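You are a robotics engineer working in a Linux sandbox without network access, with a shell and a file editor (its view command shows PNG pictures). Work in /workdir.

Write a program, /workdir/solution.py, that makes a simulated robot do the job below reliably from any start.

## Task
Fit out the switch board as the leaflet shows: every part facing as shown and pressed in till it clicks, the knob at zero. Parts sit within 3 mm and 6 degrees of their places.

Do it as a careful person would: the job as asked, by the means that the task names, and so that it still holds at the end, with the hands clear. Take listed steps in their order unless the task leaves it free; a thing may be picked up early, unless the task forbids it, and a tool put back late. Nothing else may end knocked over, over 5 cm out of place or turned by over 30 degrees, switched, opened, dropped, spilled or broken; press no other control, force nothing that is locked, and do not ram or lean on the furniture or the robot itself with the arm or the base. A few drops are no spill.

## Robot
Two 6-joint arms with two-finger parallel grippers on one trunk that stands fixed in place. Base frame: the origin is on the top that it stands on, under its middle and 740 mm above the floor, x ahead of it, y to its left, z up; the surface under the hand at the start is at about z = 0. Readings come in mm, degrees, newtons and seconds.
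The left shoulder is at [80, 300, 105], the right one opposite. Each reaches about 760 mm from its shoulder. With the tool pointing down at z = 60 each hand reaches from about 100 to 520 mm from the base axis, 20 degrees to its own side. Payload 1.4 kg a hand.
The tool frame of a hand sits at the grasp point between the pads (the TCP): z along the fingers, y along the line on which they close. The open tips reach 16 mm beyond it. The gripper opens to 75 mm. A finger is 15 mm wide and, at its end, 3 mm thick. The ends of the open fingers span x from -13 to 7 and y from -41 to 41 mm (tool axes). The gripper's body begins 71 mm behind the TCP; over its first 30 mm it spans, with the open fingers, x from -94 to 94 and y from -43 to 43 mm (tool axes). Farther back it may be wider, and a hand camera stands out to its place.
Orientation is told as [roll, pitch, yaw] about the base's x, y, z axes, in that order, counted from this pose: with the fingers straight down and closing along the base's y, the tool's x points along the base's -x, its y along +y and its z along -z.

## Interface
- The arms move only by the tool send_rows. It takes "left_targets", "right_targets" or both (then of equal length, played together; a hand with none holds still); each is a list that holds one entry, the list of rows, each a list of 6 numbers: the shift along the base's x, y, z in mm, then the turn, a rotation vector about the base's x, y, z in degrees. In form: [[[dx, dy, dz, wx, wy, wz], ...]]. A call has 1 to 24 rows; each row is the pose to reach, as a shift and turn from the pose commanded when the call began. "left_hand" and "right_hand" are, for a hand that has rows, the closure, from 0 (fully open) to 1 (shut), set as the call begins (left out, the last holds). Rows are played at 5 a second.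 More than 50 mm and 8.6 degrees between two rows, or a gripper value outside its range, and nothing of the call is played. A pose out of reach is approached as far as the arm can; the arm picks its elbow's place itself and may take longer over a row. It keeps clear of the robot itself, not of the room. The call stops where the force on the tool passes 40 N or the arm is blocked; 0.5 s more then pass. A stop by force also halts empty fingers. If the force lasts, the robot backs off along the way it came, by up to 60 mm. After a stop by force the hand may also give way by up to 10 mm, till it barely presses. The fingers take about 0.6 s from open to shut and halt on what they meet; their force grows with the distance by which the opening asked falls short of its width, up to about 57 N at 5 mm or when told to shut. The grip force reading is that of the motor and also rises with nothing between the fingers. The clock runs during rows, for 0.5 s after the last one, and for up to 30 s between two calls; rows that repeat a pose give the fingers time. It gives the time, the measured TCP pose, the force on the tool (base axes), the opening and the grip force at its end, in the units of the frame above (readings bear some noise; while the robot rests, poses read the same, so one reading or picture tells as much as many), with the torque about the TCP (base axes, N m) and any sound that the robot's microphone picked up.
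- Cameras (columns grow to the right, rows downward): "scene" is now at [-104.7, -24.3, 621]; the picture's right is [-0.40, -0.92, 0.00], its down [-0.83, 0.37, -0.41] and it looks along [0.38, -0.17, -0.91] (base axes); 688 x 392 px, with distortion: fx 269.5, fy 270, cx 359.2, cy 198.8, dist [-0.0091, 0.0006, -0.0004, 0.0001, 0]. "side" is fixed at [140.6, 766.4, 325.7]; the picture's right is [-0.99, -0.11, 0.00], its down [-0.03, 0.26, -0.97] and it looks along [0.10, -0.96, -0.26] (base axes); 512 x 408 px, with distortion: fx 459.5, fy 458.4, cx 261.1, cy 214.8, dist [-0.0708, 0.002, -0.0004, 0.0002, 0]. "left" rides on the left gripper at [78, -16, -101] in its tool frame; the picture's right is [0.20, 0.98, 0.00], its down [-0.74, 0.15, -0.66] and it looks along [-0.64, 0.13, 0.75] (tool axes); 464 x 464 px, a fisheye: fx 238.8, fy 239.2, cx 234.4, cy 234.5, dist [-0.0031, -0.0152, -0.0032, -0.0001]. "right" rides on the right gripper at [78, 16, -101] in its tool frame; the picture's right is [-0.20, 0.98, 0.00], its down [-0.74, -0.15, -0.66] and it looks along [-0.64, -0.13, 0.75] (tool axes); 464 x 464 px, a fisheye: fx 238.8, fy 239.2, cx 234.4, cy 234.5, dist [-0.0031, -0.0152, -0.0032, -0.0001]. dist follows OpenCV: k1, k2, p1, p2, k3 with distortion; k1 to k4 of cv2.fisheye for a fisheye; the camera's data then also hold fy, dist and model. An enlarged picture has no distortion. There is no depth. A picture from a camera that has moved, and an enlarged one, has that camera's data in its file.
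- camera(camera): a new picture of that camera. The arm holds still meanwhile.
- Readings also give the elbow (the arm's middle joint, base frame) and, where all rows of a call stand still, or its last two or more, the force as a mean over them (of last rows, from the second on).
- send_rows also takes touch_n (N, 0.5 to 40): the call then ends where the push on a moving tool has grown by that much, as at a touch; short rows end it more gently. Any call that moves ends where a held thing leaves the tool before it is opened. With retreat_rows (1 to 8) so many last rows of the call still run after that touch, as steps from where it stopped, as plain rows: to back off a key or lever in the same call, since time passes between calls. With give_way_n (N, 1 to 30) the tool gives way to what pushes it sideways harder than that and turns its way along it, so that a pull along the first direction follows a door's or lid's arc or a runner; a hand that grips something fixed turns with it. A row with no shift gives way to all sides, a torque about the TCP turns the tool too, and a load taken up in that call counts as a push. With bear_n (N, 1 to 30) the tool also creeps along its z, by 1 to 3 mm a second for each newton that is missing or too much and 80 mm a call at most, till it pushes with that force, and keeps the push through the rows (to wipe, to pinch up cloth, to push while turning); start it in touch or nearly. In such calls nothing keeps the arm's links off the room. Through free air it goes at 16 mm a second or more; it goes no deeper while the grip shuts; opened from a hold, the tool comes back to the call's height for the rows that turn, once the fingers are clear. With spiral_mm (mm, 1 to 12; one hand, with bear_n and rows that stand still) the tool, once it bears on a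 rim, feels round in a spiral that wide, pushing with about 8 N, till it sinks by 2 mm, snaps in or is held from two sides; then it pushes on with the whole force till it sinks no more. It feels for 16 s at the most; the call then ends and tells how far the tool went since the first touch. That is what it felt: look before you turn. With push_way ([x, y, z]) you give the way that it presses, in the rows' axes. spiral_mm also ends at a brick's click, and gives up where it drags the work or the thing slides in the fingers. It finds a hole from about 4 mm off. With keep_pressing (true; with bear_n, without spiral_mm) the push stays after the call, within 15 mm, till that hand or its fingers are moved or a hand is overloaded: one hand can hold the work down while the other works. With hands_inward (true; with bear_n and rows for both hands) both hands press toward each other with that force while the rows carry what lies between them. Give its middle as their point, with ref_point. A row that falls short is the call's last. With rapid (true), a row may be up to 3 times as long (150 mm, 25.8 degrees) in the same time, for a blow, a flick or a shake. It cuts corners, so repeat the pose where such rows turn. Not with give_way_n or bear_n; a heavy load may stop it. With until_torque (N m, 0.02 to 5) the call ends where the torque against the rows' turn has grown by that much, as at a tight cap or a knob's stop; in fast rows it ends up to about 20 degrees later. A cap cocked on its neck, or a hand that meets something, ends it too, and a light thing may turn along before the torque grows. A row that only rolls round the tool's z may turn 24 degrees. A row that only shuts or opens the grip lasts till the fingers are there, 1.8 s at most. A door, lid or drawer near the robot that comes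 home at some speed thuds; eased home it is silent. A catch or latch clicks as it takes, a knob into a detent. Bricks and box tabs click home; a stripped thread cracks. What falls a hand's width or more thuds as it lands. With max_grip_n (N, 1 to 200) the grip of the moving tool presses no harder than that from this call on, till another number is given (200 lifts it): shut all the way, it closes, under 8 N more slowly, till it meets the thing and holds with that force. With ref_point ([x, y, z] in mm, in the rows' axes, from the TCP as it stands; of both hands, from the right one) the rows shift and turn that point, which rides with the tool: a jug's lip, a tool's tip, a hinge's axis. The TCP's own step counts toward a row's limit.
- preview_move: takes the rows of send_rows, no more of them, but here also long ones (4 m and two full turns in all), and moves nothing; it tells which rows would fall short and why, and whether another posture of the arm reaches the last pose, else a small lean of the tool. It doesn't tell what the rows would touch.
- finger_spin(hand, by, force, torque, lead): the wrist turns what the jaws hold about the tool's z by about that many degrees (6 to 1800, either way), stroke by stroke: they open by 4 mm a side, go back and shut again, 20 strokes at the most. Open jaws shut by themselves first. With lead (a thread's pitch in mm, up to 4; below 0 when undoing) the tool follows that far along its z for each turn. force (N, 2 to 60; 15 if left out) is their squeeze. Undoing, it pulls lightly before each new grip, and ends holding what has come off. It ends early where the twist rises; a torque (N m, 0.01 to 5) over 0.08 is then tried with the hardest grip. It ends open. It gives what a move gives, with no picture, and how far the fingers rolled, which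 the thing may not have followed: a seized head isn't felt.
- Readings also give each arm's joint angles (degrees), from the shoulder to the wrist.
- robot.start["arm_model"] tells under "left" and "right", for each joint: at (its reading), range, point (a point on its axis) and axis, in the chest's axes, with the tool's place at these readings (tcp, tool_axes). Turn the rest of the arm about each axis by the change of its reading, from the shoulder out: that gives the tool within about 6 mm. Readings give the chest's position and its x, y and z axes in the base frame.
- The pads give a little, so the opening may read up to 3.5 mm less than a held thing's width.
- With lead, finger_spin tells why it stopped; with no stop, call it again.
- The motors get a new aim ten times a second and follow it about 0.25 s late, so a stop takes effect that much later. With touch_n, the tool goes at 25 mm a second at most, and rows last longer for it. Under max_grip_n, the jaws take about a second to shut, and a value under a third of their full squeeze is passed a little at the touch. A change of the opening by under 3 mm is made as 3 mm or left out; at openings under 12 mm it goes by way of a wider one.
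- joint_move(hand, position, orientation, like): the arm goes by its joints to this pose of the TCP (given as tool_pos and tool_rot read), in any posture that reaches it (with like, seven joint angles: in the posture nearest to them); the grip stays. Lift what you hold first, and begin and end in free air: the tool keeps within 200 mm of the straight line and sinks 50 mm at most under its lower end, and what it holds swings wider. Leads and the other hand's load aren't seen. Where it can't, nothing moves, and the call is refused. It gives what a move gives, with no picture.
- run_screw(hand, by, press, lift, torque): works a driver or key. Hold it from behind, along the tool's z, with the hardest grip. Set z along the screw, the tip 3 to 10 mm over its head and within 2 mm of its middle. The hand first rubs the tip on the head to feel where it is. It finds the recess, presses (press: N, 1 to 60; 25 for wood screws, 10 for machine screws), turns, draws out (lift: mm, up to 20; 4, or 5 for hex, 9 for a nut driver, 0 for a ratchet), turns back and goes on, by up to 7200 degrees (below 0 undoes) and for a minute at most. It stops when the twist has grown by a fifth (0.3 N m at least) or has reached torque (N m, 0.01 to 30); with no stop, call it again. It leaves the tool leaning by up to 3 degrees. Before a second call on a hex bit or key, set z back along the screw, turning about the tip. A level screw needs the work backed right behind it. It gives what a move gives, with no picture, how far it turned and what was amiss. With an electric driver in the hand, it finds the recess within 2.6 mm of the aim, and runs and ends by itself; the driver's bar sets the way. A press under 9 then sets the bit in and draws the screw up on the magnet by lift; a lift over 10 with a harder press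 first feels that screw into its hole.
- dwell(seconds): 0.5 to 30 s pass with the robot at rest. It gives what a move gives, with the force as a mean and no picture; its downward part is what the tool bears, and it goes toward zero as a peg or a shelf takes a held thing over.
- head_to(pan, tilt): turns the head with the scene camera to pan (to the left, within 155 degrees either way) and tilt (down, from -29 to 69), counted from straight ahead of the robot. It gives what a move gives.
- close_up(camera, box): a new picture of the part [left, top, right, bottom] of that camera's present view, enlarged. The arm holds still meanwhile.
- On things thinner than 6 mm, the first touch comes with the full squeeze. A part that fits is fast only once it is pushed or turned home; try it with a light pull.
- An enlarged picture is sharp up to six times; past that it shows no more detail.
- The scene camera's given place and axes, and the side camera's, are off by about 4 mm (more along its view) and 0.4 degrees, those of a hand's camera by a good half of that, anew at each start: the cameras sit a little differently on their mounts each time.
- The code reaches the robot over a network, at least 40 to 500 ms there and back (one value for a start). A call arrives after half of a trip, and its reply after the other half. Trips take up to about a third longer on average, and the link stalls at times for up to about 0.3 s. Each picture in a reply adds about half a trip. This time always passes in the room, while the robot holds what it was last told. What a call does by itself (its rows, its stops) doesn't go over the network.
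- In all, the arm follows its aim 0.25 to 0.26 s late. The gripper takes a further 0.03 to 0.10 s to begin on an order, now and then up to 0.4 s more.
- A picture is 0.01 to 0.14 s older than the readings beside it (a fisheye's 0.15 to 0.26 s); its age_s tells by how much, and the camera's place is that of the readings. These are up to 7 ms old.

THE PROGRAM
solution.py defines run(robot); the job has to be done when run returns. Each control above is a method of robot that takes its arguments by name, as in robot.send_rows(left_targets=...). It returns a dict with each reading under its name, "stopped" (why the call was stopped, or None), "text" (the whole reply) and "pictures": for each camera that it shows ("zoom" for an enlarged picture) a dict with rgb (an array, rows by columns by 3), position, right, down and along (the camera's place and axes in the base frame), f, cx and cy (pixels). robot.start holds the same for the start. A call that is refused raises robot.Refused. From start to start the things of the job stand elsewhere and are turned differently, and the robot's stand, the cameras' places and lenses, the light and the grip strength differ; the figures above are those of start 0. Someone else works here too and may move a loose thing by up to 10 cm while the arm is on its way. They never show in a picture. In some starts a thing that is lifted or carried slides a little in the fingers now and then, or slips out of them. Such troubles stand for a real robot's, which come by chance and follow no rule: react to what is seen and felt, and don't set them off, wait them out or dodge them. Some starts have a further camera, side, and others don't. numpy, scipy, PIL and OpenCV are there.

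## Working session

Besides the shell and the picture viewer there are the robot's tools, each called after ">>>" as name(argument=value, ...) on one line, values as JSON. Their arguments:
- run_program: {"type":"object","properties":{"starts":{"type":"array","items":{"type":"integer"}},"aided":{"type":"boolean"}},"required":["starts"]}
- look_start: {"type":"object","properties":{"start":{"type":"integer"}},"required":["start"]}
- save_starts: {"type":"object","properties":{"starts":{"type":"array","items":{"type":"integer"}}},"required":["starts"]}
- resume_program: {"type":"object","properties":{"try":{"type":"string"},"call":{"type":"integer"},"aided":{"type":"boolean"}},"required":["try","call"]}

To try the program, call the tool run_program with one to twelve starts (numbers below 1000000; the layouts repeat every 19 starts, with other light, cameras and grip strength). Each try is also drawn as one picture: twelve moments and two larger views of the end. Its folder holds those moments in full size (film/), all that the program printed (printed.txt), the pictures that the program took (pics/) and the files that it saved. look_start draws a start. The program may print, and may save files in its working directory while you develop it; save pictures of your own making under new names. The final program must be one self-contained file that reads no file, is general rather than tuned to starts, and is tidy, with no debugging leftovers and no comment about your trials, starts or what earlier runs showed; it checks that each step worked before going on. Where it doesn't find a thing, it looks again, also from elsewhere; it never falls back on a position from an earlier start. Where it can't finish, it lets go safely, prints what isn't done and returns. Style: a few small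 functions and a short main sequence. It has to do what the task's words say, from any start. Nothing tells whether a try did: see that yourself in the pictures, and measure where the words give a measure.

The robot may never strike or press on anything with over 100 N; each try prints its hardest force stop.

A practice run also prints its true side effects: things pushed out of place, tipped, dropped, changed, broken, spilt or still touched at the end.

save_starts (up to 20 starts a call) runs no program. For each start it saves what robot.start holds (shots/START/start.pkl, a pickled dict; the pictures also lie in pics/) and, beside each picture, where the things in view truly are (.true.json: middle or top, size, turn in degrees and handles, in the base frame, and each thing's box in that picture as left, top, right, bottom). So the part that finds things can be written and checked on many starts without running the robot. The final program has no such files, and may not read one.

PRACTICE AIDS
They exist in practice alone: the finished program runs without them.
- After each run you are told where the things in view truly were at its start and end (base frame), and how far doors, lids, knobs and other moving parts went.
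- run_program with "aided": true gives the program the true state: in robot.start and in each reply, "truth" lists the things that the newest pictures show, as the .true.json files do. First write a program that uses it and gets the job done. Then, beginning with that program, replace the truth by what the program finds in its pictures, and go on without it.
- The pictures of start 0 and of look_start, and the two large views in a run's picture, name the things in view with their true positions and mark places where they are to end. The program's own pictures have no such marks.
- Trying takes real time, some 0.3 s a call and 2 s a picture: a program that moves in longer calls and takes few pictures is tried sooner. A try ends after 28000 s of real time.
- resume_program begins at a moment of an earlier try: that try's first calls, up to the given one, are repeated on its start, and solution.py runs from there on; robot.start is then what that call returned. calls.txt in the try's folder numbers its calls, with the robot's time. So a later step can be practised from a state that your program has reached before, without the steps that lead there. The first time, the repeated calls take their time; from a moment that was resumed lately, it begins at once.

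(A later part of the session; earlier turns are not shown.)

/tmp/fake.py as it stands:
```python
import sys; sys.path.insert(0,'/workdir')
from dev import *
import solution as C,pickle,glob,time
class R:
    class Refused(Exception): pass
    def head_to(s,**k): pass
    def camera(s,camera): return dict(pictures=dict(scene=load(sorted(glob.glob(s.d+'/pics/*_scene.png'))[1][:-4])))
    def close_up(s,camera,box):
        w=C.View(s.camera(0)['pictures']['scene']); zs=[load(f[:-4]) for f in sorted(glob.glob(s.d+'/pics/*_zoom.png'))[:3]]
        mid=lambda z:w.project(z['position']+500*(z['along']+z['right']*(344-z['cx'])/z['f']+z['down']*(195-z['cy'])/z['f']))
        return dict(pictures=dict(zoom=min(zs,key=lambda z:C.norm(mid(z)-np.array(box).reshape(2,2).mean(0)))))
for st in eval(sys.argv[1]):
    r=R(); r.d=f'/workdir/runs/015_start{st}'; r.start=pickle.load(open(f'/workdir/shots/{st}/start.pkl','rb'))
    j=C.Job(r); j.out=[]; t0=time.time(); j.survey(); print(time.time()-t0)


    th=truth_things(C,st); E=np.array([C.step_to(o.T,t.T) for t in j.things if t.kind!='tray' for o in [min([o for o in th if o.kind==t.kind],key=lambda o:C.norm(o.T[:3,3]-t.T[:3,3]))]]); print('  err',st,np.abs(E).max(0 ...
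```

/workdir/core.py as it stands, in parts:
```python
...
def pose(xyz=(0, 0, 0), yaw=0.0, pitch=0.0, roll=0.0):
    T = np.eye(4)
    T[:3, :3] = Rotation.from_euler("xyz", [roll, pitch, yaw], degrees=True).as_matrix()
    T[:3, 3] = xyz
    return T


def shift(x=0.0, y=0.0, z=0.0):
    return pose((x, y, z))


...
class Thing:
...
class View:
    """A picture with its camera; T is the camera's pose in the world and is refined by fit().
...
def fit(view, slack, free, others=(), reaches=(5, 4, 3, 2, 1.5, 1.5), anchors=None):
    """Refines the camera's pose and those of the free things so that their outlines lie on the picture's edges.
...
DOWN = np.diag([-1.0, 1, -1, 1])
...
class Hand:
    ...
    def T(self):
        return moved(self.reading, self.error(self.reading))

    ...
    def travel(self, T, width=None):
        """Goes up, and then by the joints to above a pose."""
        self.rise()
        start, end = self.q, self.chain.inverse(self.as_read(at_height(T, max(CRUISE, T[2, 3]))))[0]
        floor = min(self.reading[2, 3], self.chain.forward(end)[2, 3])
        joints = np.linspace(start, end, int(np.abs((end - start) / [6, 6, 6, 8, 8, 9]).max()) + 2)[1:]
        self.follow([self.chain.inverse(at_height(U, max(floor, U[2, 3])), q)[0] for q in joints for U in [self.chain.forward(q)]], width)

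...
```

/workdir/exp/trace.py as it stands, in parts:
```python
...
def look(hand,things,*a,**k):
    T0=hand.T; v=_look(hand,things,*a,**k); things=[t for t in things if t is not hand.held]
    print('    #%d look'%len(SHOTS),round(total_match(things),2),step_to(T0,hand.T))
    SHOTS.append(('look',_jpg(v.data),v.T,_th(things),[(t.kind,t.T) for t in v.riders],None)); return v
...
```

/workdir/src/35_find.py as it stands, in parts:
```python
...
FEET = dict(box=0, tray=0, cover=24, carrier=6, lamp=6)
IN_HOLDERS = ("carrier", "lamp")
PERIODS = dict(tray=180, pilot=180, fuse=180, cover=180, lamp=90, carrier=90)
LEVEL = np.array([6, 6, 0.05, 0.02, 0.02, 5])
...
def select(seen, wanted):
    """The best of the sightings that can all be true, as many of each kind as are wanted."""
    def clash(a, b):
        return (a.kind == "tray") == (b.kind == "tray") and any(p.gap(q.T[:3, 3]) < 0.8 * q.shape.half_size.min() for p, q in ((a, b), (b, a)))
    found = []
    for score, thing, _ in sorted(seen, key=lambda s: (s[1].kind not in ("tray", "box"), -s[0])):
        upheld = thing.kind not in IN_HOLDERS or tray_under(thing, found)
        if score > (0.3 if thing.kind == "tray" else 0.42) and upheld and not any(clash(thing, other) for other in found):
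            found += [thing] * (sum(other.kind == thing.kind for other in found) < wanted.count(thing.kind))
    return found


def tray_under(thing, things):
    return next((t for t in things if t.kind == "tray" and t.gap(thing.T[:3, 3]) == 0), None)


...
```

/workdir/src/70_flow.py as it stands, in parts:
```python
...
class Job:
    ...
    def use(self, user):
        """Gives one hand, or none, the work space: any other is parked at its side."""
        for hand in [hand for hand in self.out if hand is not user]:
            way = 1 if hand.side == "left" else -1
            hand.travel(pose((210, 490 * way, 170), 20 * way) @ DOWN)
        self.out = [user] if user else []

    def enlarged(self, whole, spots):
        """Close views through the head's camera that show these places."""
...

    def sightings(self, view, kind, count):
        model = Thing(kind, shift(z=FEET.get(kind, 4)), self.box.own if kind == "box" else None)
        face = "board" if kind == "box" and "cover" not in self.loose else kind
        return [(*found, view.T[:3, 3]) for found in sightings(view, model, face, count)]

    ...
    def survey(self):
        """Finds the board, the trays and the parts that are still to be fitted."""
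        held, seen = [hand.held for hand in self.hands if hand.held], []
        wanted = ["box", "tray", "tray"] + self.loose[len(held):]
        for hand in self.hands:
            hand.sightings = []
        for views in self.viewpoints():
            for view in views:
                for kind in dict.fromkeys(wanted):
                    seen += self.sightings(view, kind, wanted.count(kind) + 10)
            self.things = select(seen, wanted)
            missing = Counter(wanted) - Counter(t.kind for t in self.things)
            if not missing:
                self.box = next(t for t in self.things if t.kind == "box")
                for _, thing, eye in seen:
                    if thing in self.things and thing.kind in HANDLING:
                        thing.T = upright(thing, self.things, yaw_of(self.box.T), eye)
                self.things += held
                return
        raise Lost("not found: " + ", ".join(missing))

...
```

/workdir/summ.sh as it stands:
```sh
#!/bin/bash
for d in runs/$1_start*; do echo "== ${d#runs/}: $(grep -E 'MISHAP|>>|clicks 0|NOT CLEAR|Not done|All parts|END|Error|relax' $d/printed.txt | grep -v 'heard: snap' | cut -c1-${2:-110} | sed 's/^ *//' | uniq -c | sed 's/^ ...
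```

```bash
cd /workdir; python3 - <<'E'
p='src/70_flow.py'; s=open(p).read()
old=s[s.index("    def sightings(self, view, kind, count):"):s.index("            missing = Counter(wanted)")]
new='''    def sightings(self, view, kinds, spare=10):
        found = []
        for kind, count in Counter(kinds).items():
            model = Thing(kind, shift(z=FEET.get(kind, 4)), self.box.own if kind == "box" else None)
            face = "board" if kind == "box" and "cover" not in self.loose else kind
            found += [(score, thing, view.T[:3, 3]) for score, thing in sightings(view, model, face, count + spare)]
        return found

    def sweeps(self, wanted):
        """Rounds of sightings: from the head, of the likely places and then of all, and at last from each hand."""
        likely = [t.T[:3, 3] for t in self.things if t.kind != "tray" and not tray_under(t, self.things)]
        for pan in (0, 20, -20):
            self.use(None)
            self.robot.head_to(pan=pan, tilt=55)
            whole = View(self.robot.camera(camera="scene")["pictures"]["scene"])
            big = self.sightings(whole, FURNISHINGS, 0)
            fit(whole, np.array([2, 2, 10, 0.3, 0.3, 0.1]), {t: LEVEL for _, t, _ in big}, reaches=(4, 4, 3, 3, 2, 2, 1.5, 1.5))
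            everywhere = [np.array([x, y + 8 * pan, 0]) for x in (200, 450) for y in (-260, 0, 260)]
            views = self.enlarged(whole, [t.T[:3, 3] for _, t, _ in big] + likely + (everywhere if pan else []))
            yield big + [found for view in views for found in self.sightings(view, wanted)]
        for hand, way in zip(self.hands, (1, -1)):
            for x, y in ((330, 380), (330, 130), (200, 60)):
                self.use(hand)
                hand.travel(pose((x, y * way, 190)) @ DOWN)
                yield self.sightings(look(hand, self.things), wanted)

    def survey(self):
        """Finds the board, the trays and the parts that are still to be fitted."""
        held, seen = [hand.held for hand in self.hands if hand.held], []
        wanted = FURNISHINGS + self.loose[len(held):]
        for hand in self.hands:
            hand.sightings = []
        for found in self.sweeps(wanted):
            seen += found
            self.things = select(seen, wanted)
'''
s=s.replace(old,new)
open(p,'w').write(s)
p='src/35_find.py'; s=open(p).read()
s=s.replace('IN_HOLDERS = ("carrier", "lamp")','FURNISHINGS, IN_HOLDERS = ["box", "tray", "tray"], ("carrier", "lamp")')
s=s.replace('''s[1].kind not in ("tray", "box")''','''s[1].kind not in FURNISHINGS''')
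open(p,'w').write(s)
E
./build.sh exp/trace.py; (python3 /tmp/fake.py "(2,3,4,5,6)" > /tmp/o1 2>&1 &  python3 /tmp/fake.py "(10,12,13,15)" > /tmp/o2 2>&1; wait); cat /tmp/o1 /tmp/o2 | grep -E 'SELECT|err|Error' | cut -c1-330
```

```text
  SELECT tra:0.74 tra:0.69 box:0.84 swi:0.74 swi:0.63 reg:0.58 swi:0.68 swi:0.70 swi:0.73 soc:0.79 gey:0.57 pil:0.83 fus:0.77 car:0.78 lam:0.57 cov:0.78 kno:0.84 | missing [] | rest [(0.42, 'carrier'), (0.4, 'carrier'), (0.4, 'carrier')]
  err 2 [1.59 3.64 0.03 0.01 0.01 6.04] [array([188., 114.]), array([ 578., -283.])]
  SELECT box:0.71 swi:0.88 swi:0.88 swi:0.88 swi:0.87 car:0.63 lam:0.58 tra:0.76 cov:0.78 kno:0.77 tra:0.49 swi:0.87 soc:0.76 reg:0.79 gey:0.84 pil:0.75 fus:0.73 | missing [] | rest [(0.49, 'carrier'), (0.46, 'carrier'), (0.45, 'carrier')]
  err 3 [2.48 5.58 0.01 0.   0.01 5.2 ] [array([ 356., -264.]), array([357., 288.])]
  SELECT tra:0.70 tra:0.75 box:0.69 swi:0.81 reg:0.77 gey:0.70 car:0.62 kno:0.76 lam:0.56 cov:0.75 swi:0.82 swi:0.80 swi:0.80 swi:0.85 soc:0.80 pil:0.80 fus:0.77 | missing [] | rest [(0.46, 'carrier'), (0.41, 'carrier'), (0.41, 'carrier')]
  err 4 [4.12 7.81 0.02 0.   0.01 4.15] [array([308., 287.]), array([ 316., -240.])]
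  SELECT tra:0.81 tra:0.58 box:0.82 swi:0.75 reg:0.66 lam:0.62 swi:0.83 swi:0.76 swi:0.83 swi:0.84 soc:0.81 gey:0.71 pil:0.81 fus:0.85 car:0.75 cov:0.60 kno:0.77 | missing [] | rest [(0.41, 'carrier'), (0.41, 'carrier'), (0.41, 'carrier')]
  err 5 [5.85 7.27 0.04 0.   0.01 4.62] [array([303., 138.]), array([ 292., -401.])]
  SELECT tra:0.71 tra:0.66 box:0.78 swi:0.82 swi:0.75 swi:0.88 swi:0.65 reg:0.76 car:0.76 swi:0.79 soc:0.84 gey:0.71 pil:0.77 fus:0.79 lam:0.64 cov:0.78 kno:0.86 | missing [] | rest [(0.54, 'carrier'), (0.52, 'carrier'), (0.41, 'carrier')]
  err 6 [3.64 5.29 0.03 0.   0.01 3.94] [array([362., 142.]), array([ 343., -383.])]
  SELECT tra:0.71 tra:0.45 box:0.82 swi:0.82 swi:0.71 kno:0.82 lam:0.58 swi:0.74 swi:0.69 swi:0.78 soc:0.62 reg:0.74 gey:0.67 pil:0.76 fus:0.66 car:0.80 cov:0.56 | missing [] | rest [(0.48, 'carrier'), (0.47, 'carrier'), (0.46, 'carrier')]
  err 10 [7.01 3.61 0.03 0.   0.01 5.26] [array([303.,  94.]), array([ 308., -477.])]
  SELECT tra:0.71 tra:0.60 box:0.78 swi:0.81 swi:0.80 reg:0.77 kno:0.77 cov:0.86 swi:0.79 swi:0.83 swi:0.85 soc:0.80 gey:0.77 pil:0.82 fus:0.85 car:0.68 lam:0.61 | missing [] | rest [(0.48, 'carrier'), (0.45, 'carrier'), (0.44, 'carrier')]
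  err 12 [5.6  5.84 0.02 0.   0.01 5.5 ] [array([ 343., -324.]), array([368., 240.])]
  SELECT tra:0.78 tra:0.71 box:0.74 swi:0.82 swi:0.75 swi:0.77 swi:0.82 gey:0.72 fus:0.79 kno:0.71 lam:0.63 swi:0.76 soc:0.75 reg:0.76 pil:0.68 car:0.74 cov:0.78 | missing [] | rest [(0.52, 'carrier'), (0.48, 'carrier'), (0.46, 'regulator')]
  err 13 [10.28  8.13  0.03  0.    0.01  4.1 ] [array([351., 148.]), array([ 364., -377.])]
  SELECT tra:0.86 tra:0.65 box:0.73 reg:0.78 fus:0.74 car:0.65 lam:0.63 cov:0.78 kno:0.75 swi:0.85 swi:0.85 swi:0.81 swi:0.86 swi:0.83 soc:0.79 gey:0.63 pil:0.75 | missing [] | rest [(0.47, 'carrier'), (0.45, 'carrier'), (0.44, 'carrier')]
  err 15 [5.89 9.73 0.02 0.   0.01 5.48] [array([ 337., -285.]), array([355., 285.])]
```

>>> run_program(starts=[97,105,96,98,101,112,113,111,109,106,95,107], aided=false)

```text
start 97: the program ran to its end; ended at 2357 s after 1316 calls; force stops 1, the hardest at 40 N; side effects: none; picture: runs/017_start97/film.png
truly, at the start (base frame, mm): surface box middle [385.0, -76.0, 19.0], turned -49.0 degrees; switch module middle [182.0, 228.0, 23.0], turned -45.0 degrees; switch module middle [213.0, 197.0, 23.0], turned -45.0 degrees; switch module middle [244.0, 166.0, 23.0], turned -45.0 degrees; switch module middle [275.0, 135.0, 23.0], turned -45.0 degrees; switch module middle [306.0, 104.0, 23.0], turned -45.0 degrees; fan regulator module middle [218.0, 78.0, 26.0], turned -45.0 degrees; socket module middle [131.0, 166.0, 21.0], turned -45.0 degrees; fuse module middle [98.0, 86.0, 21.0], turned -45.0 degrees; pilot lamp module middle [67.0, 117.0, 22.0], turned -45.0 degrees; geyser switch module middle [175.0, 122.0, 23.0], turned -45.0 degrees; cover plate middle [568.0, -304.0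, 28.0], turned -39.0 degrees; regulator knob middle [643.0, -213.0, 13.0], turned -39.0 degrees; fuse carrier middle [131.0, 53.0, 21.0], turned -45.0 degrees; night lamp middle [180.0, 4.0, 32.0], turned -45.0 degrees; cover plate tray middle [580.0, -289.0, 12.0], turned -39.0 degrees
truly, at the end (base frame, mm): surface box middle [381.0, -69.0, 19.0], turned -49.0 degrees; switch module middle [392.0, -134.0, 33.0], turned -49.0 degrees; switch module middle [414.0, -56.0, 33.0], turned -49.0 degrees; switch module middle [400.0, -39.0, 33.0], turned -49.0 degrees; switch module middle [385.0, -22.0, 33.0], turned -49.0 degrees; switch module middle [370.0, -5.0, 33.0], turned -49.0 degrees; fan regulator module middle [436.0, -81.0, 36.0], turned -49.0 degrees; socket module middle [370.0, -109.0, 31.0], turned -49.0 degrees; fuse module middle [319.0, -49.0, 31.0], turned -49.0 degrees; pilot lamp module middle [333.0, -66.0, 32.0], turned -49.0 degrees; geyser switch module middle [348.0, -83.0, 33.0], turned -49.0 degrees; cover plate middle [381.0, -69.0, 42.0], turned -49.0 degrees; regulator knob middle [436.0, -81.0, 56.0], turned -49.0 degrees; fuse carrier middle [319.0, -49.0, 48.0], turned -49.0 degrees; night lamp middle [370.0, -109.0, 58.0], turned -50.0 degrees; fan housing tray middle [233.0, 375.0, -159.0], turned -45.0 degrees
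                                                                                                                                                                                                                                                                                                                                                                                                                                                                                                                                                                                                                                                                                                                                                                                                                                                                                                                                                                                                                                                                                                                                                                                                                                                                                                                                                                                                                                                                                                                                                                                                                                                                                                                                                                                                                                                                                                                                                                                                                                                                                                                                                                                                                                                                                                                                                                                                                                                                                                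                                                                                                  .

start 105: the program ran to its end; ended at 1386 s after 868 calls; force stops 2, the hardest at 65 N; side effects: none; picture: runs/017_start105/film.png
truly, at the start (base frame, mm): surface box middle [319.0, -191.0, 19.0], turned -92.0 degrees; switch module middle [390.0, 183.0, 23.0], turned -90.0 degrees; switch module middle [390.0, 139.0, 23.0], turned -90.0 degrees; switch module middle [390.0, 95.0, 23.0], turned -90.0 degrees; switch module middle [390.0, 51.0, 23.0], turned -90.0 degrees; switch module middle [390.0, 7.0, 23.0], turned -90.0 degrees; fan regulator module middle [310.0, 51.0, 26.0], turned -90.0 degrees; socket module middle [310.0, 175.0, 21.0], turned -90.0 degrees; fuse module middle [230.0, 141.0, 21.0], turned -90.0 degrees; pilot lamp module middle [230.0, 185.0, 22.0], turned -90.0 degrees; geyser switch module middle [310.0, 113.0, 23.0], turned -90.0 degrees; cover plate middle [288.0, -486.0, 28.0], turned -84.0 degrees; regulator knob middle [406.0, -472.0, 13.0], turned -84.0 degrees; fuse carrier middle [230.0, 95.0, 21.0], turned -90.0 degrees; night lamp middle [230.0, 25.0, 32.0], turned -90.0 degrees; switch board leaflet middle [581.0, -178.0, 133.0], turned -88.0 degrees
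truly, at the end (base frame, mm): surface box middle [314.0, -179.0, 19.0], turned -93.0 degrees; switch module middle [278.0, -233.0, 33.0], turned -93.0 degrees; switch module middle [348.0, -192.0, 33.0], turned -93.0 degrees; switch module middle [349.0, -169.0, 33.0], turned -93.0 degrees; switch module middle [350.0, -147.0, 33.0], turned -93.0 degrees; switch module middle [351.0, -124.0, 33.0], turned -93.0 degrees; fan regulator module middle [346.0, -225.0, 36.0], turned -93.0 degrees; socket module middle [279.0, -199.0, 31.0], turned -93.0 degrees; fuse module middle [283.0, -121.0, 31.0], turned -93.0 degrees; pilot lamp module middle [282.0, -143.0, 32.0], turned -93.0 degrees; geyser switch module middle [281.0, -166.0, 33.0], turned -93.0 degrees; cover plate middle [314.0, -179.0, 42.0], turned -93.0 degrees; regulator knob middle [346.0, -225.0, 56.0], turned -93.0 degrees; fuse carrier middle [283.0, -121.0, 49.0], turned -93.0 degrees; night lamp middle [279.0, -199.0, 58.0], turned -93.0 degrees; cover plate tray middle [308.0, -483.0, 12.0], turned -84.0 degrees
                                                                                                                                                                                                                                                                                                                                                                                                                                                                                                                                                                                                                                                                                                                                                                                                                                                                                                                                                                                                                                                                                                                                                                                                                                                                                                                                                 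                                                                                                                                                                                                                                                                                                                                                                                                                                                                                                                                                                                                                                                                                                                                                                                                                                                                                                                                                                                                                                                                                                                                                                                                                                                 .

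start 96: the program ran to its end; ended at 852 s after 585 calls; force stops 0; side effects: none; picture: runs/017_start96/film.png
truly, at the start (base frame, mm): surface box middle [340.0, -20.0, 19.0], turned -90.0 degrees; switch module middle [440.0, 333.0, 23.0], turned -90.0 degrees; switch module middle [440.0, 289.0, 23.0], turned -90.0 degrees; switch module middle [440.0, 245.0, 23.0], turned -90.0 degrees; switch module middle [440.0, 201.0, 23.0], turned -90.0 degrees; switch module middle [440.0, 157.0, 23.0], turned -90.0 degrees; fan regulator module middle [360.0, 201.0, 26.0], turned -90.0 degrees; socket module middle [360.0, 325.0, 21.0], turned -90.0 degrees; fuse module middle [280.0, 291.0, 21.0], turned -90.0 degrees; pilot lamp module middle [280.0, 335.0, 22.0], turned -90.0 degrees; geyser switch module middle [360.0, 263.0, 23.0], turned -90.0 degrees; cover plate middle [363.0, -264.0, 28.0], turned -90.0 degrees; regulator knob middle [481.0, -265.0, 13.0], turned -90.0 degrees; fuse carrier middle [280.0, 245.0, 21.0], turned -90.0 degrees; night lamp middle [280.0, 175.0, 32.0], turned -90.0 degrees; cover plate tray middle [383.0, -264.0, 12.0], turned -90.0 degrees
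truly, at the end (base frame, mm): surface box middle [340.0, -20.0, 19.0], turned -90.0 degrees; switch module middle [306.0, -76.0, 33.0], turned -90.0 degrees; switch module middle [374.0, -31.0, 33.0], turned -90.0 degrees; switch module middle [374.0, -9.0, 33.0], turned -90.0 degrees; switch module middle [374.0, 14.0, 33.0], turned -90.0 degrees; switch module middle [374.0, 36.0, 33.0], turned -90.0 degrees; fan regulator module middle [374.0, -65.0, 36.0], turned -90.0 degrees; socket module middle [306.0, -42.0, 31.0], turned -90.0 degrees; fuse module middle [306.0, 37.0, 31.0], turned -91.0 degrees; pilot lamp module middle [306.0, 14.0, 32.0], turned -90.0 degrees; geyser switch module middle [306.0, -8.0, 33.0], turned -90.0 degrees; cover plate middle [340.0, -20.0, 42.0], turned -90.0 degrees; regulator knob middle [374.0, -65.0, 56.0], turned -90.0 degrees; fuse carrier middle [306.0, 37.0, 48.0], turned -90.0 degrees; night lamp middle [306.0, -42.0, 58.0], turned -90.0 degrees; cover plate tray middle [383.0, -264.0, 12.0], turned -90.0 degrees
                                                                                                                                                                                                                                                                                                                                                                                                                                                                                                                                                                                                                                                                                                                                                                                                                                                                                                                                                                                                                                                                                                                                                                                                                                                                                                                                                                       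                                                                                                                                                                                                                                                                                                                                                                                                                                                                                                                                                                                                                                                                                                                                                                                                                                                                                                                                                                                                                                                                                                                                                                                                                           .

start 98: the program ran to its end; ended at 999 s after 738 calls; force stops 0; side effects: none; picture: runs/017_start98/film.png
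truly, at the start (base frame, mm): surface box middle [356.0, 5.0, 19.0], turned -90.0 degrees; switch module middle [440.0, 383.0, 23.0], turned -90.0 degrees; switch module middle [440.0, 339.0, 23.0], turned -90.0 degrees; switch module middle [440.0, 295.0, 23.0], turned -90.0 degrees; switch module middle [440.0, 251.0, 23.0], turned -90.0 degrees; switch module middle [440.0, 207.0, 23.0], turned -90.0 degrees; fan regulator module middle [360.0, 251.0, 26.0], turned -90.0 degrees; socket module middle [360.0, 375.0, 21.0], turned -90.0 degrees; fuse module middle [280.0, 341.0, 21.0], turned -90.0 degrees; pilot lamp module middle [280.0, 385.0, 22.0], turned -90.0 degrees; geyser switch module middle [360.0, 313.0, 23.0], turned -90.0 degrees; cover plate middle [342.0, -269.0, 28.0], turned -91.0 degrees; regulator knob middle [460.0, -271.0, 13.0], turned -91.0 degrees; fuse carrier middle [280.0, 295.0, 21.0], turned -90.0 degrees; night lamp middle [280.0, 225.0, 32.0], turned -90.0 degrees; module tray middle [360.0, 295.0, 11.0], turned -90.0 degrees
truly, at the end (base frame, mm): surface box middle [352.0, 4.0, 19.0], turned -90.0 degrees; switch module middle [318.0, -52.0, 33.0], turned -90.0 degrees; switch module middle [386.0, -7.0, 33.0], turned -90.0 degrees; switch module middle [386.0, 16.0, 33.0], turned -90.0 degrees; switch module middle [386.0, 38.0, 33.0], turned -90.0 degrees; switch module middle [386.0, 61.0, 33.0], turned -90.0 degrees; fan regulator module middle [386.0, -41.0, 36.0], turned -90.0 degrees; socket module middle [318.0, -18.0, 31.0], turned -90.0 degrees; fuse module middle [318.0, 61.0, 31.0], turned -90.0 degrees; pilot lamp module middle [318.0, 38.0, 32.0], turned -90.0 degrees; geyser switch module middle [318.0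, 16.0, 33.0], turned -90.0 degrees; cover plate middle [352.0, 4.0, 42.0], turned -90.0 degrees; regulator knob middle [386.0, -41.0, 56.0], turned -90.0 degrees; fuse carrier middle [318.0, 61.0, 48.0], turned -90.0 degrees; night lamp middle [318.0, -18.0, 58.0], turned -90.0 degrees; module tray middle [360.0, 295.0, 11.0], turned -90.0 degrees
                                                                                                                                                                                                                                                                                                                                                                                                                                                                                                                                                                                                                                                                                                                                                                                                                                                                                                                                                                                                                                                                                                                                                                                                                                                                                                                                                                                                                                                                                                                                                                                                                                                                                                                                                                                                                                                                                                                                                                                                                                                                                                                                 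                                                                                                                                                                                                                                                                                                                                                                                                                                                                 .

start 101: the program ran to its end; ended at 1410 s after 750 calls; force stops 0; side effects: none; picture: runs/017_start101/film.png
truly, at the start (base frame, mm): surface box middle [374.0, -118.0, 19.0], turned -89.0 degrees; switch module middle [445.0, 235.0, 23.0], turned -90.0 degrees; switch module middle [445.0, 191.0, 23.0], turned -90.0 degrees; switch module middle [445.0, 147.0, 23.0], turned -90.0 degrees; switch module middle [445.0, 103.0, 23.0], turned -90.0 degrees; switch module middle [445.0, 59.0, 23.0], turned -90.0 degrees; fan regulator module middle [365.0, 103.0, 26.0], turned -90.0 degrees; socket module middle [365.0, 227.0, 21.0], turned -90.0 degrees; fuse module middle [285.0, 193.0, 21.0], turned -90.0 degrees; pilot lamp module middle [285.0, 237.0, 22.0], turned -90.0 degrees; geyser switch module middle [365.0, 165.0, 23.0], turned -90.0 degrees; cover plate middle [325.0, -388.0, 28.0], turned -85.0 degrees; regulator knob middle [443.0, -378.0, 13.0], turned -85.0 degrees; fuse carrier middle [285.0, 147.0, 21.0], turned -90.0 degrees; night lamp middle [285.0, 77.0, 32.0], turned -90.0 degrees; cover plate tray middle [345.0, -386.0, 12.0], turned -85.0 degrees
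truly, at the end (base frame, mm): surface box middle [374.0, -116.0, 19.0], turned -88.0 degrees; switch module middle [342.0, -173.0, 33.0], turned -89.0 degrees; switch module middle [409.0, -126.0, 33.0], turned -88.0 degrees; switch module middle [408.0, -103.0, 33.0], turned -88.0 degrees; switch module middle [407.0, -81.0, 33.0], turned -88.0 degrees; switch module middle [406.0, -59.0, 33.0], turned -88.0 degrees; fan regulator module middle [410.0, -160.0, 36.0], turned -88.0 degrees; socket module middle [341.0, -140.0, 31.0], turned -88.0 degrees; fuse module middle [338.0, -61.0, 31.0], turned -89.0 degrees; pilot lamp module middle [339.0, -83.0, 32.0], turned -88.0 degrees; geyser switch module middle [340.0, -106.0, 33.0], turned -88.0 degrees; cover plate middle [374.0, -116.0, 42.0], turned -88.0 degrees; regulator knob middle [410.0, -160.0, 56.0], turned -88.0 degrees; fuse carrier middle [338.0, -61.0, 48.0], turned -88.0 degrees; night lamp middle [341.0, -140.0, 58.0], turned -89.0 degrees; cover plate tray middle [345.0, -386.0, 12.0], turned -85.0 degrees
                                                                                                                                                                                                                                                                                                                                                                                                                                                                                                                                                                                                                                                                                                                                                                                                                                                                                                                                                                                                                                                                                                                                                                                                                                                                                                                                                      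                                                                                                                                                                                                                                                                                                                                                                                                                                                                                                                                                                                                                                                                                                                                                                                                                                                                                                                                                                                                                                                                                                                                                                                                                                            .

start 112: the program ran to its end; ended at 1559 s after 754 calls; force stops 0; side effects: none; picture: runs/017_start112/film.png
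truly, at the start (base frame, mm): surface box middle [360.0, -122.0, 19.0], turned -90.0 degrees; switch module middle [440.0, 233.0, 23.0], turned -90.0 degrees; switch module middle [440.0, 189.0, 23.0], turned -90.0 degrees; switch module middle [440.0, 145.0, 23.0], turned -90.0 degrees; switch module middle [440.0, 101.0, 23.0], turned -90.0 degrees; switch module middle [440.0, 57.0, 23.0], turned -90.0 degrees; fan regulator module middle [360.0, 101.0, 26.0], turned -90.0 degrees; socket module middle [360.0, 225.0, 21.0], turned -90.0 degrees; fuse module middle [280.0, 191.0, 21.0], turned -90.0 degrees; pilot lamp module middle [280.0, 235.0, 22.0], turned -90.0 degrees; geyser switch module middle [360.0, 163.0, 23.0], turned -90.0 degrees; cover plate middle [338.0, -424.0, 28.0], turned -97.0 degrees; regulator knob middle [455.0, -437.0, 13.0], turned -97.0 degrees; fuse carrier middle [280.0, 145.0, 21.0], turned -90.0 degrees; night lamp middle [280.0, 75.0, 32.0], turned -90.0 degrees; cover plate tray middle [358.0, -426.0, 12.0], turned -97.0 degrees
truly, at the end (base frame, mm): surface box middle [360.0, -122.0, 19.0], turned -90.0 degrees; switch module middle [326.0, -178.0, 33.0], turned -90.0 degrees; switch module middle [394.0, -133.0, 33.0], turned -90.0 degrees; switch module middle [394.0, -110.0, 33.0], turned -90.0 degrees; switch module middle [394.0, -88.0, 33.0], turned -90.0 degrees; switch module middle [394.0, -65.0, 33.0], turned -90.0 degrees; fan regulator module middle [394.0, -167.0, 36.0], turned -90.0 degrees; socket module middle [326.0, -144.0, 31.0], turned -90.0 degrees; fuse module middle [326.0, -65.0, 31.0], turned -89.0 degrees; pilot lamp module middle [326.0, -88.0, 32.0], turned -90.0 degrees; geyser switch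 module middle [326.0, -110.0, 33.0], turned -90.0 degrees; cover plate middle [360.0, -122.0, 44.0], turned -90.0 degrees; regulator knob middle [455.0, -437.0, 13.0], turned -97.0 degrees; fuse carrier middle [280.0, 145.0, 21.0], turned -90.0 degrees; night lamp middle [280.0, 75.0, 32.0], turned -90.0 degrees; cover plate tray middle [358.0, -426.0, 12.0], turned -97.0 degrees
                                                                                                                                                                                                                                                                                                                                                                                                                                                                                                                                                                                                                                                                                                                                                                                                                                                                                                                                                                                                                                                                                                                                                                                                                                                                                                                                                                                                                                                                                                                                                                                                                                                                                                                                                                                                                                                                                                                                                                                                                                                                                                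                                                                                                                                                                                                                                                                                                                                                                                                                                                                                                  .

start 113: the program ran to its end; ended at 8874 s after 10264 calls; force stops 0; side effects: none; picture: runs/017_start113/film.png
truly, at the start (base frame, mm): surface box middle [381.0, -61.0, 19.0], turned -84.0 degrees; switch module middle [440.0, 283.0, 23.0], turned -90.0 degrees; switch module middle [440.0, 239.0, 23.0], turned -90.0 degrees; switch module middle [440.0, 195.0, 23.0], turned -90.0 degrees; switch module middle [440.0, 151.0, 23.0], turned -90.0 degrees; switch module middle [440.0, 107.0, 23.0], turned -90.0 degrees; fan regulator module middle [360.0, 151.0, 26.0], turned -90.0 degrees; socket module middle [360.0, 275.0, 21.0], turned -90.0 degrees; fuse module middle [280.0, 241.0, 21.0], turned -90.0 degrees; pilot lamp module middle [280.0, 285.0, 22.0], turned -90.0 degrees; geyser switch module middle [360.0, 213.0, 23.0], turned -90.0 degrees; cover plate middle [325.0, -362.0, 28.0], turned -77.0 degrees; regulator knob middle [440.0, -334.0, 13.0], turned -77.0 degrees; fuse carrier middle [280.0, 195.0, 21.0], turned -90.0 degrees; night lamp middle [280.0, 125.0, 32.0], turned -90.0 degrees; cover plate tray middle [345.0, -357.0, 12.0], turned -77.0 degrees
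truly, at the end (base frame, mm): surface box middle [381.0, -53.0, 19.0], turned -83.0 degrees; switch module middle [354.0, -113.0, 33.0], turned -83.0 degrees; switch module middle [416.0, -60.0, 33.0], turned -83.0 degrees; switch module middle [413.0, -38.0, 33.0], turned -83.0 degrees; switch module middle [411.0, -15.0, 33.0], turned -83.0 degrees; switch module middle [408.0, 7.0, 33.0], turned -83.0 degrees; fan regulator module middle [94.0, -33.0, 22.0], turned -86.0 degrees; socket module middle [350.0, -79.0, 31.0], turned -84.0 degrees; fuse module middle [280.0, 241.0, 21.0], turned -90.0 degrees; pilot lamp module middle [280.0, 285.0, 22.0], turned -90.0 degrees; geyser switch module middle [360.0, 213.0, 23.0], turned -90.0 degrees; cover plate middle [325.0, -362.0, 28.0], turned -77.0 degrees; regulator knob middle [440.0, -334.0, 13.0], turned -77.0 degrees; fuse carrier middle [280.0, 195.0, 21.0], turned -90.0 degrees; night lamp middle [280.0, 125.0, 32.0], turned -90.0 degrees; cover plate tray middle [345.0, -357.0, 12.0], turned -77.0 degrees
                                                                                                                                                                                                                                                                                                                                                                                                                                                                                                                                                                                                                                                                                                                                                                                                                                                                                                                                                                                                                                                                                                                                                                                                                                                                                                                                                                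                                                                                                                                                                                                                                                                                                                                                                                                                                                                                                                                                                                                                                                                                                                                                                                                                                                                                                                                                                                                                                                                                                                                                                                                                                  .

start 111: the program ran to its end; ended at 951 s after 689 calls; force stops 0; side effects: none; picture: runs/017_start111/film.png
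truly, at the start (base frame, mm): surface box middle [342.0, -72.0, 19.0], turned -91.0 degrees; switch module middle [440.0, 283.0, 23.0], turned -90.0 degrees; switch module middle [440.0, 239.0, 23.0], turned -90.0 degrees; switch module middle [440.0, 195.0, 23.0], turned -90.0 degrees; switch module middle [440.0, 151.0, 23.0], turned -90.0 degrees; switch module middle [440.0, 107.0, 23.0], turned -90.0 degrees; fan regulator module middle [360.0, 151.0, 26.0], turned -90.0 degrees; socket module middle [360.0, 275.0, 21.0], turned -90.0 degrees; fuse module middle [280.0, 241.0, 21.0], turned -90.0 degrees; pilot lamp module middle [280.0, 285.0, 22.0], turned -90.0 degrees; geyser switch module middle [360.0, 213.0, 23.0], turned -90.0 degrees; cover plate middle [351.0, -340.0, 28.0], turned -85.0 degrees; regulator knob middle [469.0, -329.0, 13.0], turned -85.0 degrees; fuse carrier middle [280.0, 195.0, 21.0], turned -90.0 degrees; night lamp middle [280.0, 125.0, 32.0], turned -90.0 degrees; cover plate tray middle [371.0, -338.0, 12.0], turned -85.0 degrees
truly, at the end (base frame, mm): surface box middle [342.0, -68.0, 19.0], turned -91.0 degrees; switch module middle [307.0, -124.0, 33.0], turned -91.0 degrees; switch module middle [376.0, -80.0, 33.0], turned -91.0 degrees; switch module middle [376.0, -57.0, 33.0], turned -91.0 degrees; switch module middle [376.0, -35.0, 33.0], turned -91.0 degrees; switch module middle [376.0, -12.0, 33.0], turned -91.0 degrees; fan regulator module middle [375.0, -114.0, 36.0], turned -91.0 degrees; socket module middle [307.0, -90.0, 31.0], turned -91.0 degrees; fuse module middle [308.0, -12.0, 31.0], turned -91.0 degrees; pilot lamp module middle [308.0, -34.0, 32.0], turned -91.0 degrees; geyser switch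 module middle [308.0, -57.0, 33.0], turned -91.0 degrees; cover plate middle [342.0, -68.0, 42.0], turned -90.0 degrees; regulator knob middle [375.0, -114.0, 56.0], turned -90.0 degrees; fuse carrier middle [308.0, -12.0, 49.0], turned -90.0 degrees; night lamp middle [307.0, -90.0, 58.0], turned -90.0 degrees; cover plate tray middle [371.0, -338.0, 12.0], turned -85.0 degrees
                                                                                                                                                                                                                                                                                                                                                                                                                                                                                                                                                                                                                                                                                                                                                                                                                                                                                                                                                                                                                                                                                                                                                                                                                                                                                                                                                                                                                                                                                                                                                                                                                                                                                                                                                                                                                                                                                                                                                                                                                                                                                                 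                                                                                                                                                                                                                                                                                                                                                                                                                                                                                                 .

start 109: the program ran to its end; ended at 851 s after 600 calls; force stops 0; side effects: none; picture: runs/017_start109/film.png
truly, at the start (base frame, mm): surface box middle [358.0, -37.0, 19.0], turned -94.0 degrees; switch module middle [440.0, 333.0, 23.0], turned -90.0 degrees; switch module middle [440.0, 289.0, 23.0], turned -90.0 degrees; switch module middle [440.0, 245.0, 23.0], turned -90.0 degrees; switch module middle [440.0, 201.0, 23.0], turned -90.0 degrees; switch module middle [440.0, 157.0, 23.0], turned -90.0 degrees; fan regulator module middle [360.0, 201.0, 26.0], turned -90.0 degrees; socket module middle [360.0, 325.0, 21.0], turned -90.0 degrees; fuse module middle [280.0, 291.0, 21.0], turned -90.0 degrees; pilot lamp module middle [280.0, 335.0, 22.0], turned -90.0 degrees; geyser switch module middle [360.0, 263.0, 23.0], turned -90.0 degrees; cover plate middle [323.0, -318.0, 28.0], turned -78.0 degrees; regulator knob middle [439.0, -294.0, 13.0], turned -78.0 degrees; fuse carrier middle [280.0, 245.0, 21.0], turned -90.0 degrees; night lamp middle [280.0, 175.0, 32.0], turned -90.0 degrees; module tray middle [360.0, 245.0, 11.0], turned -90.0 degrees
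truly, at the end (base frame, mm): surface box middle [356.0, -38.0, 19.0], turned -94.0 degrees; switch module middle [318.0, -92.0, 33.0], turned -95.0 degrees; switch module middle [389.0, -52.0, 33.0], turned -94.0 degrees; switch module middle [391.0, -29.0, 33.0], turned -94.0 degrees; switch module middle [393.0, -7.0, 33.0], turned -94.0 degrees; switch module middle [394.0, 16.0, 33.0], turned -94.0 degrees; fan regulator module middle [387.0, -85.0, 36.0], turned -94.0 degrees; socket module middle [321.0, -58.0, 31.0], turned -95.0 degrees; fuse module middle [326.0, 20.0, 31.0], turned -93.0 degrees; pilot lamp module middle [325.0, -2.0, 32.0], turned -94.0 degrees; geyser switch module middle [323.0, -24.0, 33.0], turned -94.0 degrees; cover plate middle [356.0, -38.0, 42.0], turned -94.0 degrees; regulator knob middle [387.0, -85.0, 56.0], turned -93.0 degrees; fuse carrier middle [326.0, 20.0, 48.0], turned -94.0 degrees; night lamp middle [321.0, -58.0, 58.0], turned -94.0 degrees; cover plate tray middle [343.0, -314.0, 12.0], turned -78.0 degrees
                                                                                                                                                                                                                                                                                                                                                                                                                                                                                                                                                                                                                                                                                                                                                                                                                                                                                                                                                                                                                                                                                                                                                                                                                                                                                                                                                                     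                                                                                                                                                                                                                                                                                                                                                                                                                                                                                                                                                                                                                                                                                                                                                                                                                                                                                                                                                                                                                                                                                                                                                                                                                             .

start 106: the program ran to its end; ended at 1362 s after 720 calls; force stops 0; side effects: none; picture: runs/017_start106/film.png
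truly, at the start (base frame, mm): surface box middle [333.0, -3.0, 19.0], turned -93.0 degrees; switch module middle [390.0, 333.0, 23.0], turned -90.0 degrees; switch module middle [390.0, 289.0, 23.0], turned -90.0 degrees; switch module middle [390.0, 245.0, 23.0], turned -90.0 degrees; switch module middle [390.0, 201.0, 23.0], turned -90.0 degrees; switch module middle [390.0, 157.0, 23.0], turned -90.0 degrees; fan regulator module middle [310.0, 201.0, 26.0], turned -90.0 degrees; socket module middle [310.0, 325.0, 21.0], turned -90.0 degrees; fuse module middle [230.0, 291.0, 21.0], turned -90.0 degrees; pilot lamp module middle [230.0, 335.0, 22.0], turned -90.0 degrees; geyser switch module middle [310.0, 263.0, 23.0], turned -90.0 degrees; cover plate middle [302.0, -291.0, 28.0], turned -89.0 degrees; regulator knob middle [420.0, -290.0, 13.0], turned -89.0 degrees; fuse carrier middle [230.0, 245.0, 21.0], turned -90.0 degrees; night lamp middle [230.0, 175.0, 32.0], turned -90.0 degrees; cover plate tray middle [322.0, -291.0, 12.0], turned -89.0 degrees
truly, at the end (base frame, mm): surface box middle [336.0, -5.0, 19.0], turned -93.0 degrees; switch module middle [299.0, -59.0, 33.0], turned -93.0 degrees; switch module middle [369.0, -18.0, 33.0], turned -93.0 degrees; switch module middle [371.0, 5.0, 33.0], turned -93.0 degrees; switch module middle [372.0, 27.0, 33.0], turned -93.0 degrees; switch module middle [373.0, 50.0, 33.0], turned -93.0 degrees; fan regulator module middle [368.0, -51.0, 36.0], turned -93.0 degrees; socket module middle [301.0, -25.0, 31.0], turned -93.0 degrees; fuse module middle [305.0, 53.0, 31.0], turned -93.0 degrees; pilot lamp module middle [304.0, 31.0, 32.0], turned -93.0 degrees; geyser switch module middle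 [303.0, 8.0, 33.0], turned -93.0 degrees; cover plate middle [336.0, -5.0, 44.0], turned -93.0 degrees; regulator knob middle [420.0, -290.0, 13.0], turned -89.0 degrees; fuse carrier middle [230.0, 245.0, 21.0], turned -90.0 degrees; night lamp middle [230.0, 175.0, 32.0], turned -90.0 degrees; cover plate tray middle [322.0, -291.0, 12.0], turned -89.0 degrees
                                                                                                                                                                                                                                                                                                                                                                                                                                                                                                                                                                                                                                                                                                                                                                                                                                                                                                                                                                                                                                                                                                                                                                                                                                                                                                                                                                                                                                                                                                                                                                                                                                                                                                                                                                                                                                                                                                                                                                                                                                                                                                                  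                                                                                                                                                                                                                                                                                                                                                                                                                                                                                .

start 95: the program ran to its end; ended at 1095 s after 684 calls; force stops 0; side effects: none; picture: runs/017_start95/film.png
truly, at the start (base frame, mm): surface box middle [304.0, -138.0, 19.0], turned -93.0 degrees; switch module middle [390.0, 233.0, 23.0], turned -90.0 degrees; switch module middle [390.0, 189.0, 23.0], turned -90.0 degrees; switch module middle [390.0, 145.0, 23.0], turned -90.0 degrees; switch module middle [390.0, 101.0, 23.0], turned -90.0 degrees; switch module middle [390.0, 57.0, 23.0], turned -90.0 degrees; fan regulator module middle [310.0, 101.0, 26.0], turned -90.0 degrees; socket module middle [310.0, 225.0, 21.0], turned -90.0 degrees; fuse module middle [230.0, 191.0, 21.0], turned -90.0 degrees; pilot lamp module middle [230.0, 235.0, 22.0], turned -90.0 degrees; geyser switch module middle [310.0, 163.0, 23.0], turned -90.0 degrees; cover plate middle [290.0, -394.0, 28.0], turned -86.0 degrees; regulator knob middle [408.0, -386.0, 13.0], turned -86.0 degrees; fuse carrier middle [230.0, 145.0, 21.0], turned -90.0 degrees; night lamp middle [230.0, 75.0, 32.0], turned -90.0 degrees; cover plate tray middle [310.0, -392.0, 12.0], turned -86.0 degrees
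truly, at the end (base frame, mm): surface box middle [304.0, -137.0, 19.0], turned -93.0 degrees; switch module middle [268.0, -192.0, 33.0], turned -93.0 degrees; switch module middle [338.0, -150.0, 33.0], turned -93.0 degrees; switch module middle [339.0, -128.0, 33.0], turned -93.0 degrees; switch module middle [340.0, -105.0, 33.0], turned -93.0 degrees; switch module middle [341.0, -83.0, 33.0], turned -93.0 degrees; fan regulator module middle [336.0, -184.0, 36.0], turned -93.0 degrees; socket module middle [269.0, -158.0, 31.0], turned -93.0 degrees; fuse module middle [273.0, -80.0, 31.0], turned -92.0 degrees; pilot lamp module middle [272.0, -102.0, 32.0], turned -93.0 degrees; geyser switch module middle [271.0, -125.0, 33.0], turned -93.0 degrees; cover plate middle [304.0, -137.0, 42.0], turned -93.0 degrees; regulator knob middle [336.0, -184.0, 56.0], turned -93.0 degrees; fuse carrier middle [273.0, -80.0, 48.0], turned -93.0 degrees; night lamp middle [269.0, -158.0, 58.0], turned -93.0 degrees; cover plate tray middle [310.0, -392.0, 12.0], turned -86.0 degrees
                                                                                                                                                                                                                                                                                                                                                                                                                                                                                                                                                                                                                                                                                                                                                                                                                                                                                                                                                                                                                                                                                                                                                                                                                                                                                                                                                    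                                                                                                                                                                                                                                                                                                                                                                                                                                                                                                                                                                                                                                                                                                                                                                                                                                                                                                                                                                                                                                                                                                                                                                                                                                              .

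start 107: the program ran to its end; ended at 1177 s after 674 calls; force stops 0; side effects: none; picture: runs/017_start107/film.png
truly, at the start (base frame, mm): surface box middle [369.0, -48.0, 19.0], turned -103.0 degrees; switch module middle [449.0, 334.0, 23.0], turned -91.0 degrees; switch module middle [448.0, 290.0, 23.0], turned -91.0 degrees; switch module middle [448.0, 246.0, 23.0], turned -91.0 degrees; switch module middle [447.0, 202.0, 23.0], turned -91.0 degrees; switch module middle [447.0, 158.0, 23.0], turned -91.0 degrees; fan regulator module middle [367.0, 203.0, 26.0], turned -91.0 degrees; socket module middle [369.0, 327.0, 21.0], turned -91.0 degrees; fuse module middle [288.0, 294.0, 21.0], turned -91.0 degrees; pilot lamp module middle [289.0, 338.0, 22.0], turned -91.0 degrees; geyser switch module middle [368.0, 265.0, 23.0], turned -91.0 degrees; cover plate middle [320.0, -321.0, 28.0], turned -96.0 degrees; regulator knob middle [438.0, -333.0, 13.0], turned -96.0 degrees; fuse carrier middle [288.0, 248.0, 21.0], turned -91.0 degrees; night lamp middle [287.0, 178.0, 32.0], turned -91.0 degrees; module tray middle [368.0, 247.0, 11.0], turned -91.0 degrees
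truly, at the end (base frame, mm): surface box middle [368.0, -48.0, 19.0], turned -103.0 degrees; switch module middle [322.0, -95.0, 33.0], turned -103.0 degrees; switch module middle [399.0, -67.0, 33.0], turned -103.0 degrees; switch module middle [404.0, -45.0, 33.0], turned -103.0 degrees; switch module middle [409.0, -23.0, 33.0], turned -103.0 degrees; switch module middle [414.0, -1.0, 33.0], turned -103.0 degrees; fan regulator module middle [391.0, -100.0, 36.0], turned -103.0 degrees; socket module middle [330.0, -63.0, 31.0], turned -103.0 degrees; fuse module middle [348.0, 14.0, 31.0], turned -103.0 degrees; pilot lamp module middle [343.0, -8.0, 32.0], turned -103.0 degrees; geyser switch module middle [337.0, -30.0, 33.0], turned -103.0 degrees; cover plate middle [368.0, -48.0, 42.0], turned -103.0 degrees; regulator knob middle [391.0, -100.0, 56.0], turned -103.0 degrees; fuse carrier middle [348.0, 14.0, 49.0], turned -103.0 degrees; night lamp middle [330.0, -63.0, 58.0], turned -104.0 degrees; cover plate tray middle [340.0, -323.0, 12.0], turned -96.0 degrees
                                                                                                                                                                                                                                                                                                                                                                                                                                                                                                                                                                                                                                                                                                                                                                                                                                                                                                                                                                                                                                                                                                                                                                                                                                                                                                                                                   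                                                                                                                                                                                                                                                                                                                                                                                                                                                                                                                                                                                                                                                                                                                                                                                                                                                                                                                                                                                                                                                                                                                                                                                                                                               .
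```

```bash
cd /workdir; ./summ.sh 017 110 14
```

```text
== 017_start101: MISHAP 259.9 the switch isn't where it was|All parts have clicked home.|END 1409.4|
== 017_start105: >> 909.1 stopped in row 3 (left hand): the force on the tool passed its limit at 65 N (the readings are fro|relax [-1.3  4.  -0.9]|MISHAP 910.0 the left arm was stopped on its way|MISHAP 1079.2 the left hand doesn't come to its place|MISHAP 1141.6 the left hand doesn't come to its place|>> 1242.0 stopped in row 4 (left hand): the force on the tool passed its limit at 40 N (the readings are fr|relax [ 0.  -0.7  0.1]|MISHAP 1242.9 the left arm was stopped on its way|All parts have clicked home.|END 1385.4|
== 017_start106: MISHAP 343.6 the socket isn't where it was|MISHAP 742.5 the cover lies on top of its place|MISHAP 761.6 the fingers missed the cover|MISHAP 900.1 not found: box, cover|MISHAP 1048.8 not found: box, cover|MISHAP 1186.2 not found: box, cover|MISHAP 1348.2 not found: box, cover|MISHAP 1348.2 too many setbacks|Not done: cover, carrier, knob, lamp|END 1362.1|
== 017_start107: >> 635.5 stopped in row 6 (right hand): the held thing left the tool; the commanded pose is now the measure|relax [ 0.1 -0.2 -0.5]|MISHAP 636.5 the regulator slipped out of the fingers|All parts have clicked home.|END 1177.1|
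== 017_start109: MISHAP 678.1 the cover lies on top of its place|All parts have clicked home.|END 851.2|
== 017_start111: MISHAP 738.0 the cover lies on top of its place|All parts have clicked home.|END 950.6|
== 017_start112: MISHAP 257.9 the switch isn't where it was|MISHAP 1045.0 the cover lies on top of its place|MISHAP 1072.7 the cover lies on top of its place|MISHAP 1088.2 the fingers missed the cover|MISHAP 1232.8 not found: cover|MISHAP 1376.3 not found: cover|MISHAP 1545.3 not found: box, cover|MISHAP 1545.3 too many setbacks|Not done: cover, carrier, knob, lamp|END 1558.7|
== 017_start113: MISHAP 558.7 the regulator isn't where it was|5 NOT CLEAR right|>> 618.5 left hand out of reach, approached as far as the arm can: row 6 (row 6: the arm would meet the rob|relax [ 0.9 -0.2  3. ]|MISHAP 619.5 the left arm was stopped on its way|5 NOT CLEAR right|NOT CLEAR left|NOT CLEAR right|NOT CLEAR left|NOT CLEAR right|NOT CLEAR left|NOT CLEAR right|NOT CLEAR left|NOT CLEAR right|
== 017_start95: All parts have clicked home.|END 1094.8|
== 017_start96: relax [ 1.1 -3.4 29.8]|All parts have clicked home.|END 852.0|
== 017_start97: 150 NOT CLEAR left|MISHAP 440.6 the switch is out of reach|7 NOT CLEAR left|MISHAP 770.1 the socket isn't where it was|MISHAP 1290.6 the fingers don't get round the cover|>> 1300.0 stopped in row 4 (right hand): the force on the tool passed its limit at 40 N (the readings are f|relax [-9.2 -1.3 -2.7]|MISHAP 1301.2 the right arm was stopped on its way|MISHAP 1509.5 the cover doesn't go in|MISHAP 1714.7 the cover doesn't go in|MISHAP 1873.5 the cover lies on top of its place|MISHAP 2144.2 the knob isn't where it was|MISHAP 2239.2 the lamp isn't where it was|All parts have clicked home.|
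== 017_start98: relax [ 2.3 -4.9 30.7]|MISHAP 743.2 the cover lies on top of its place|MISHAP 860.9 the knob isn't where it was|All parts have clicked home.|END 999.4|
```

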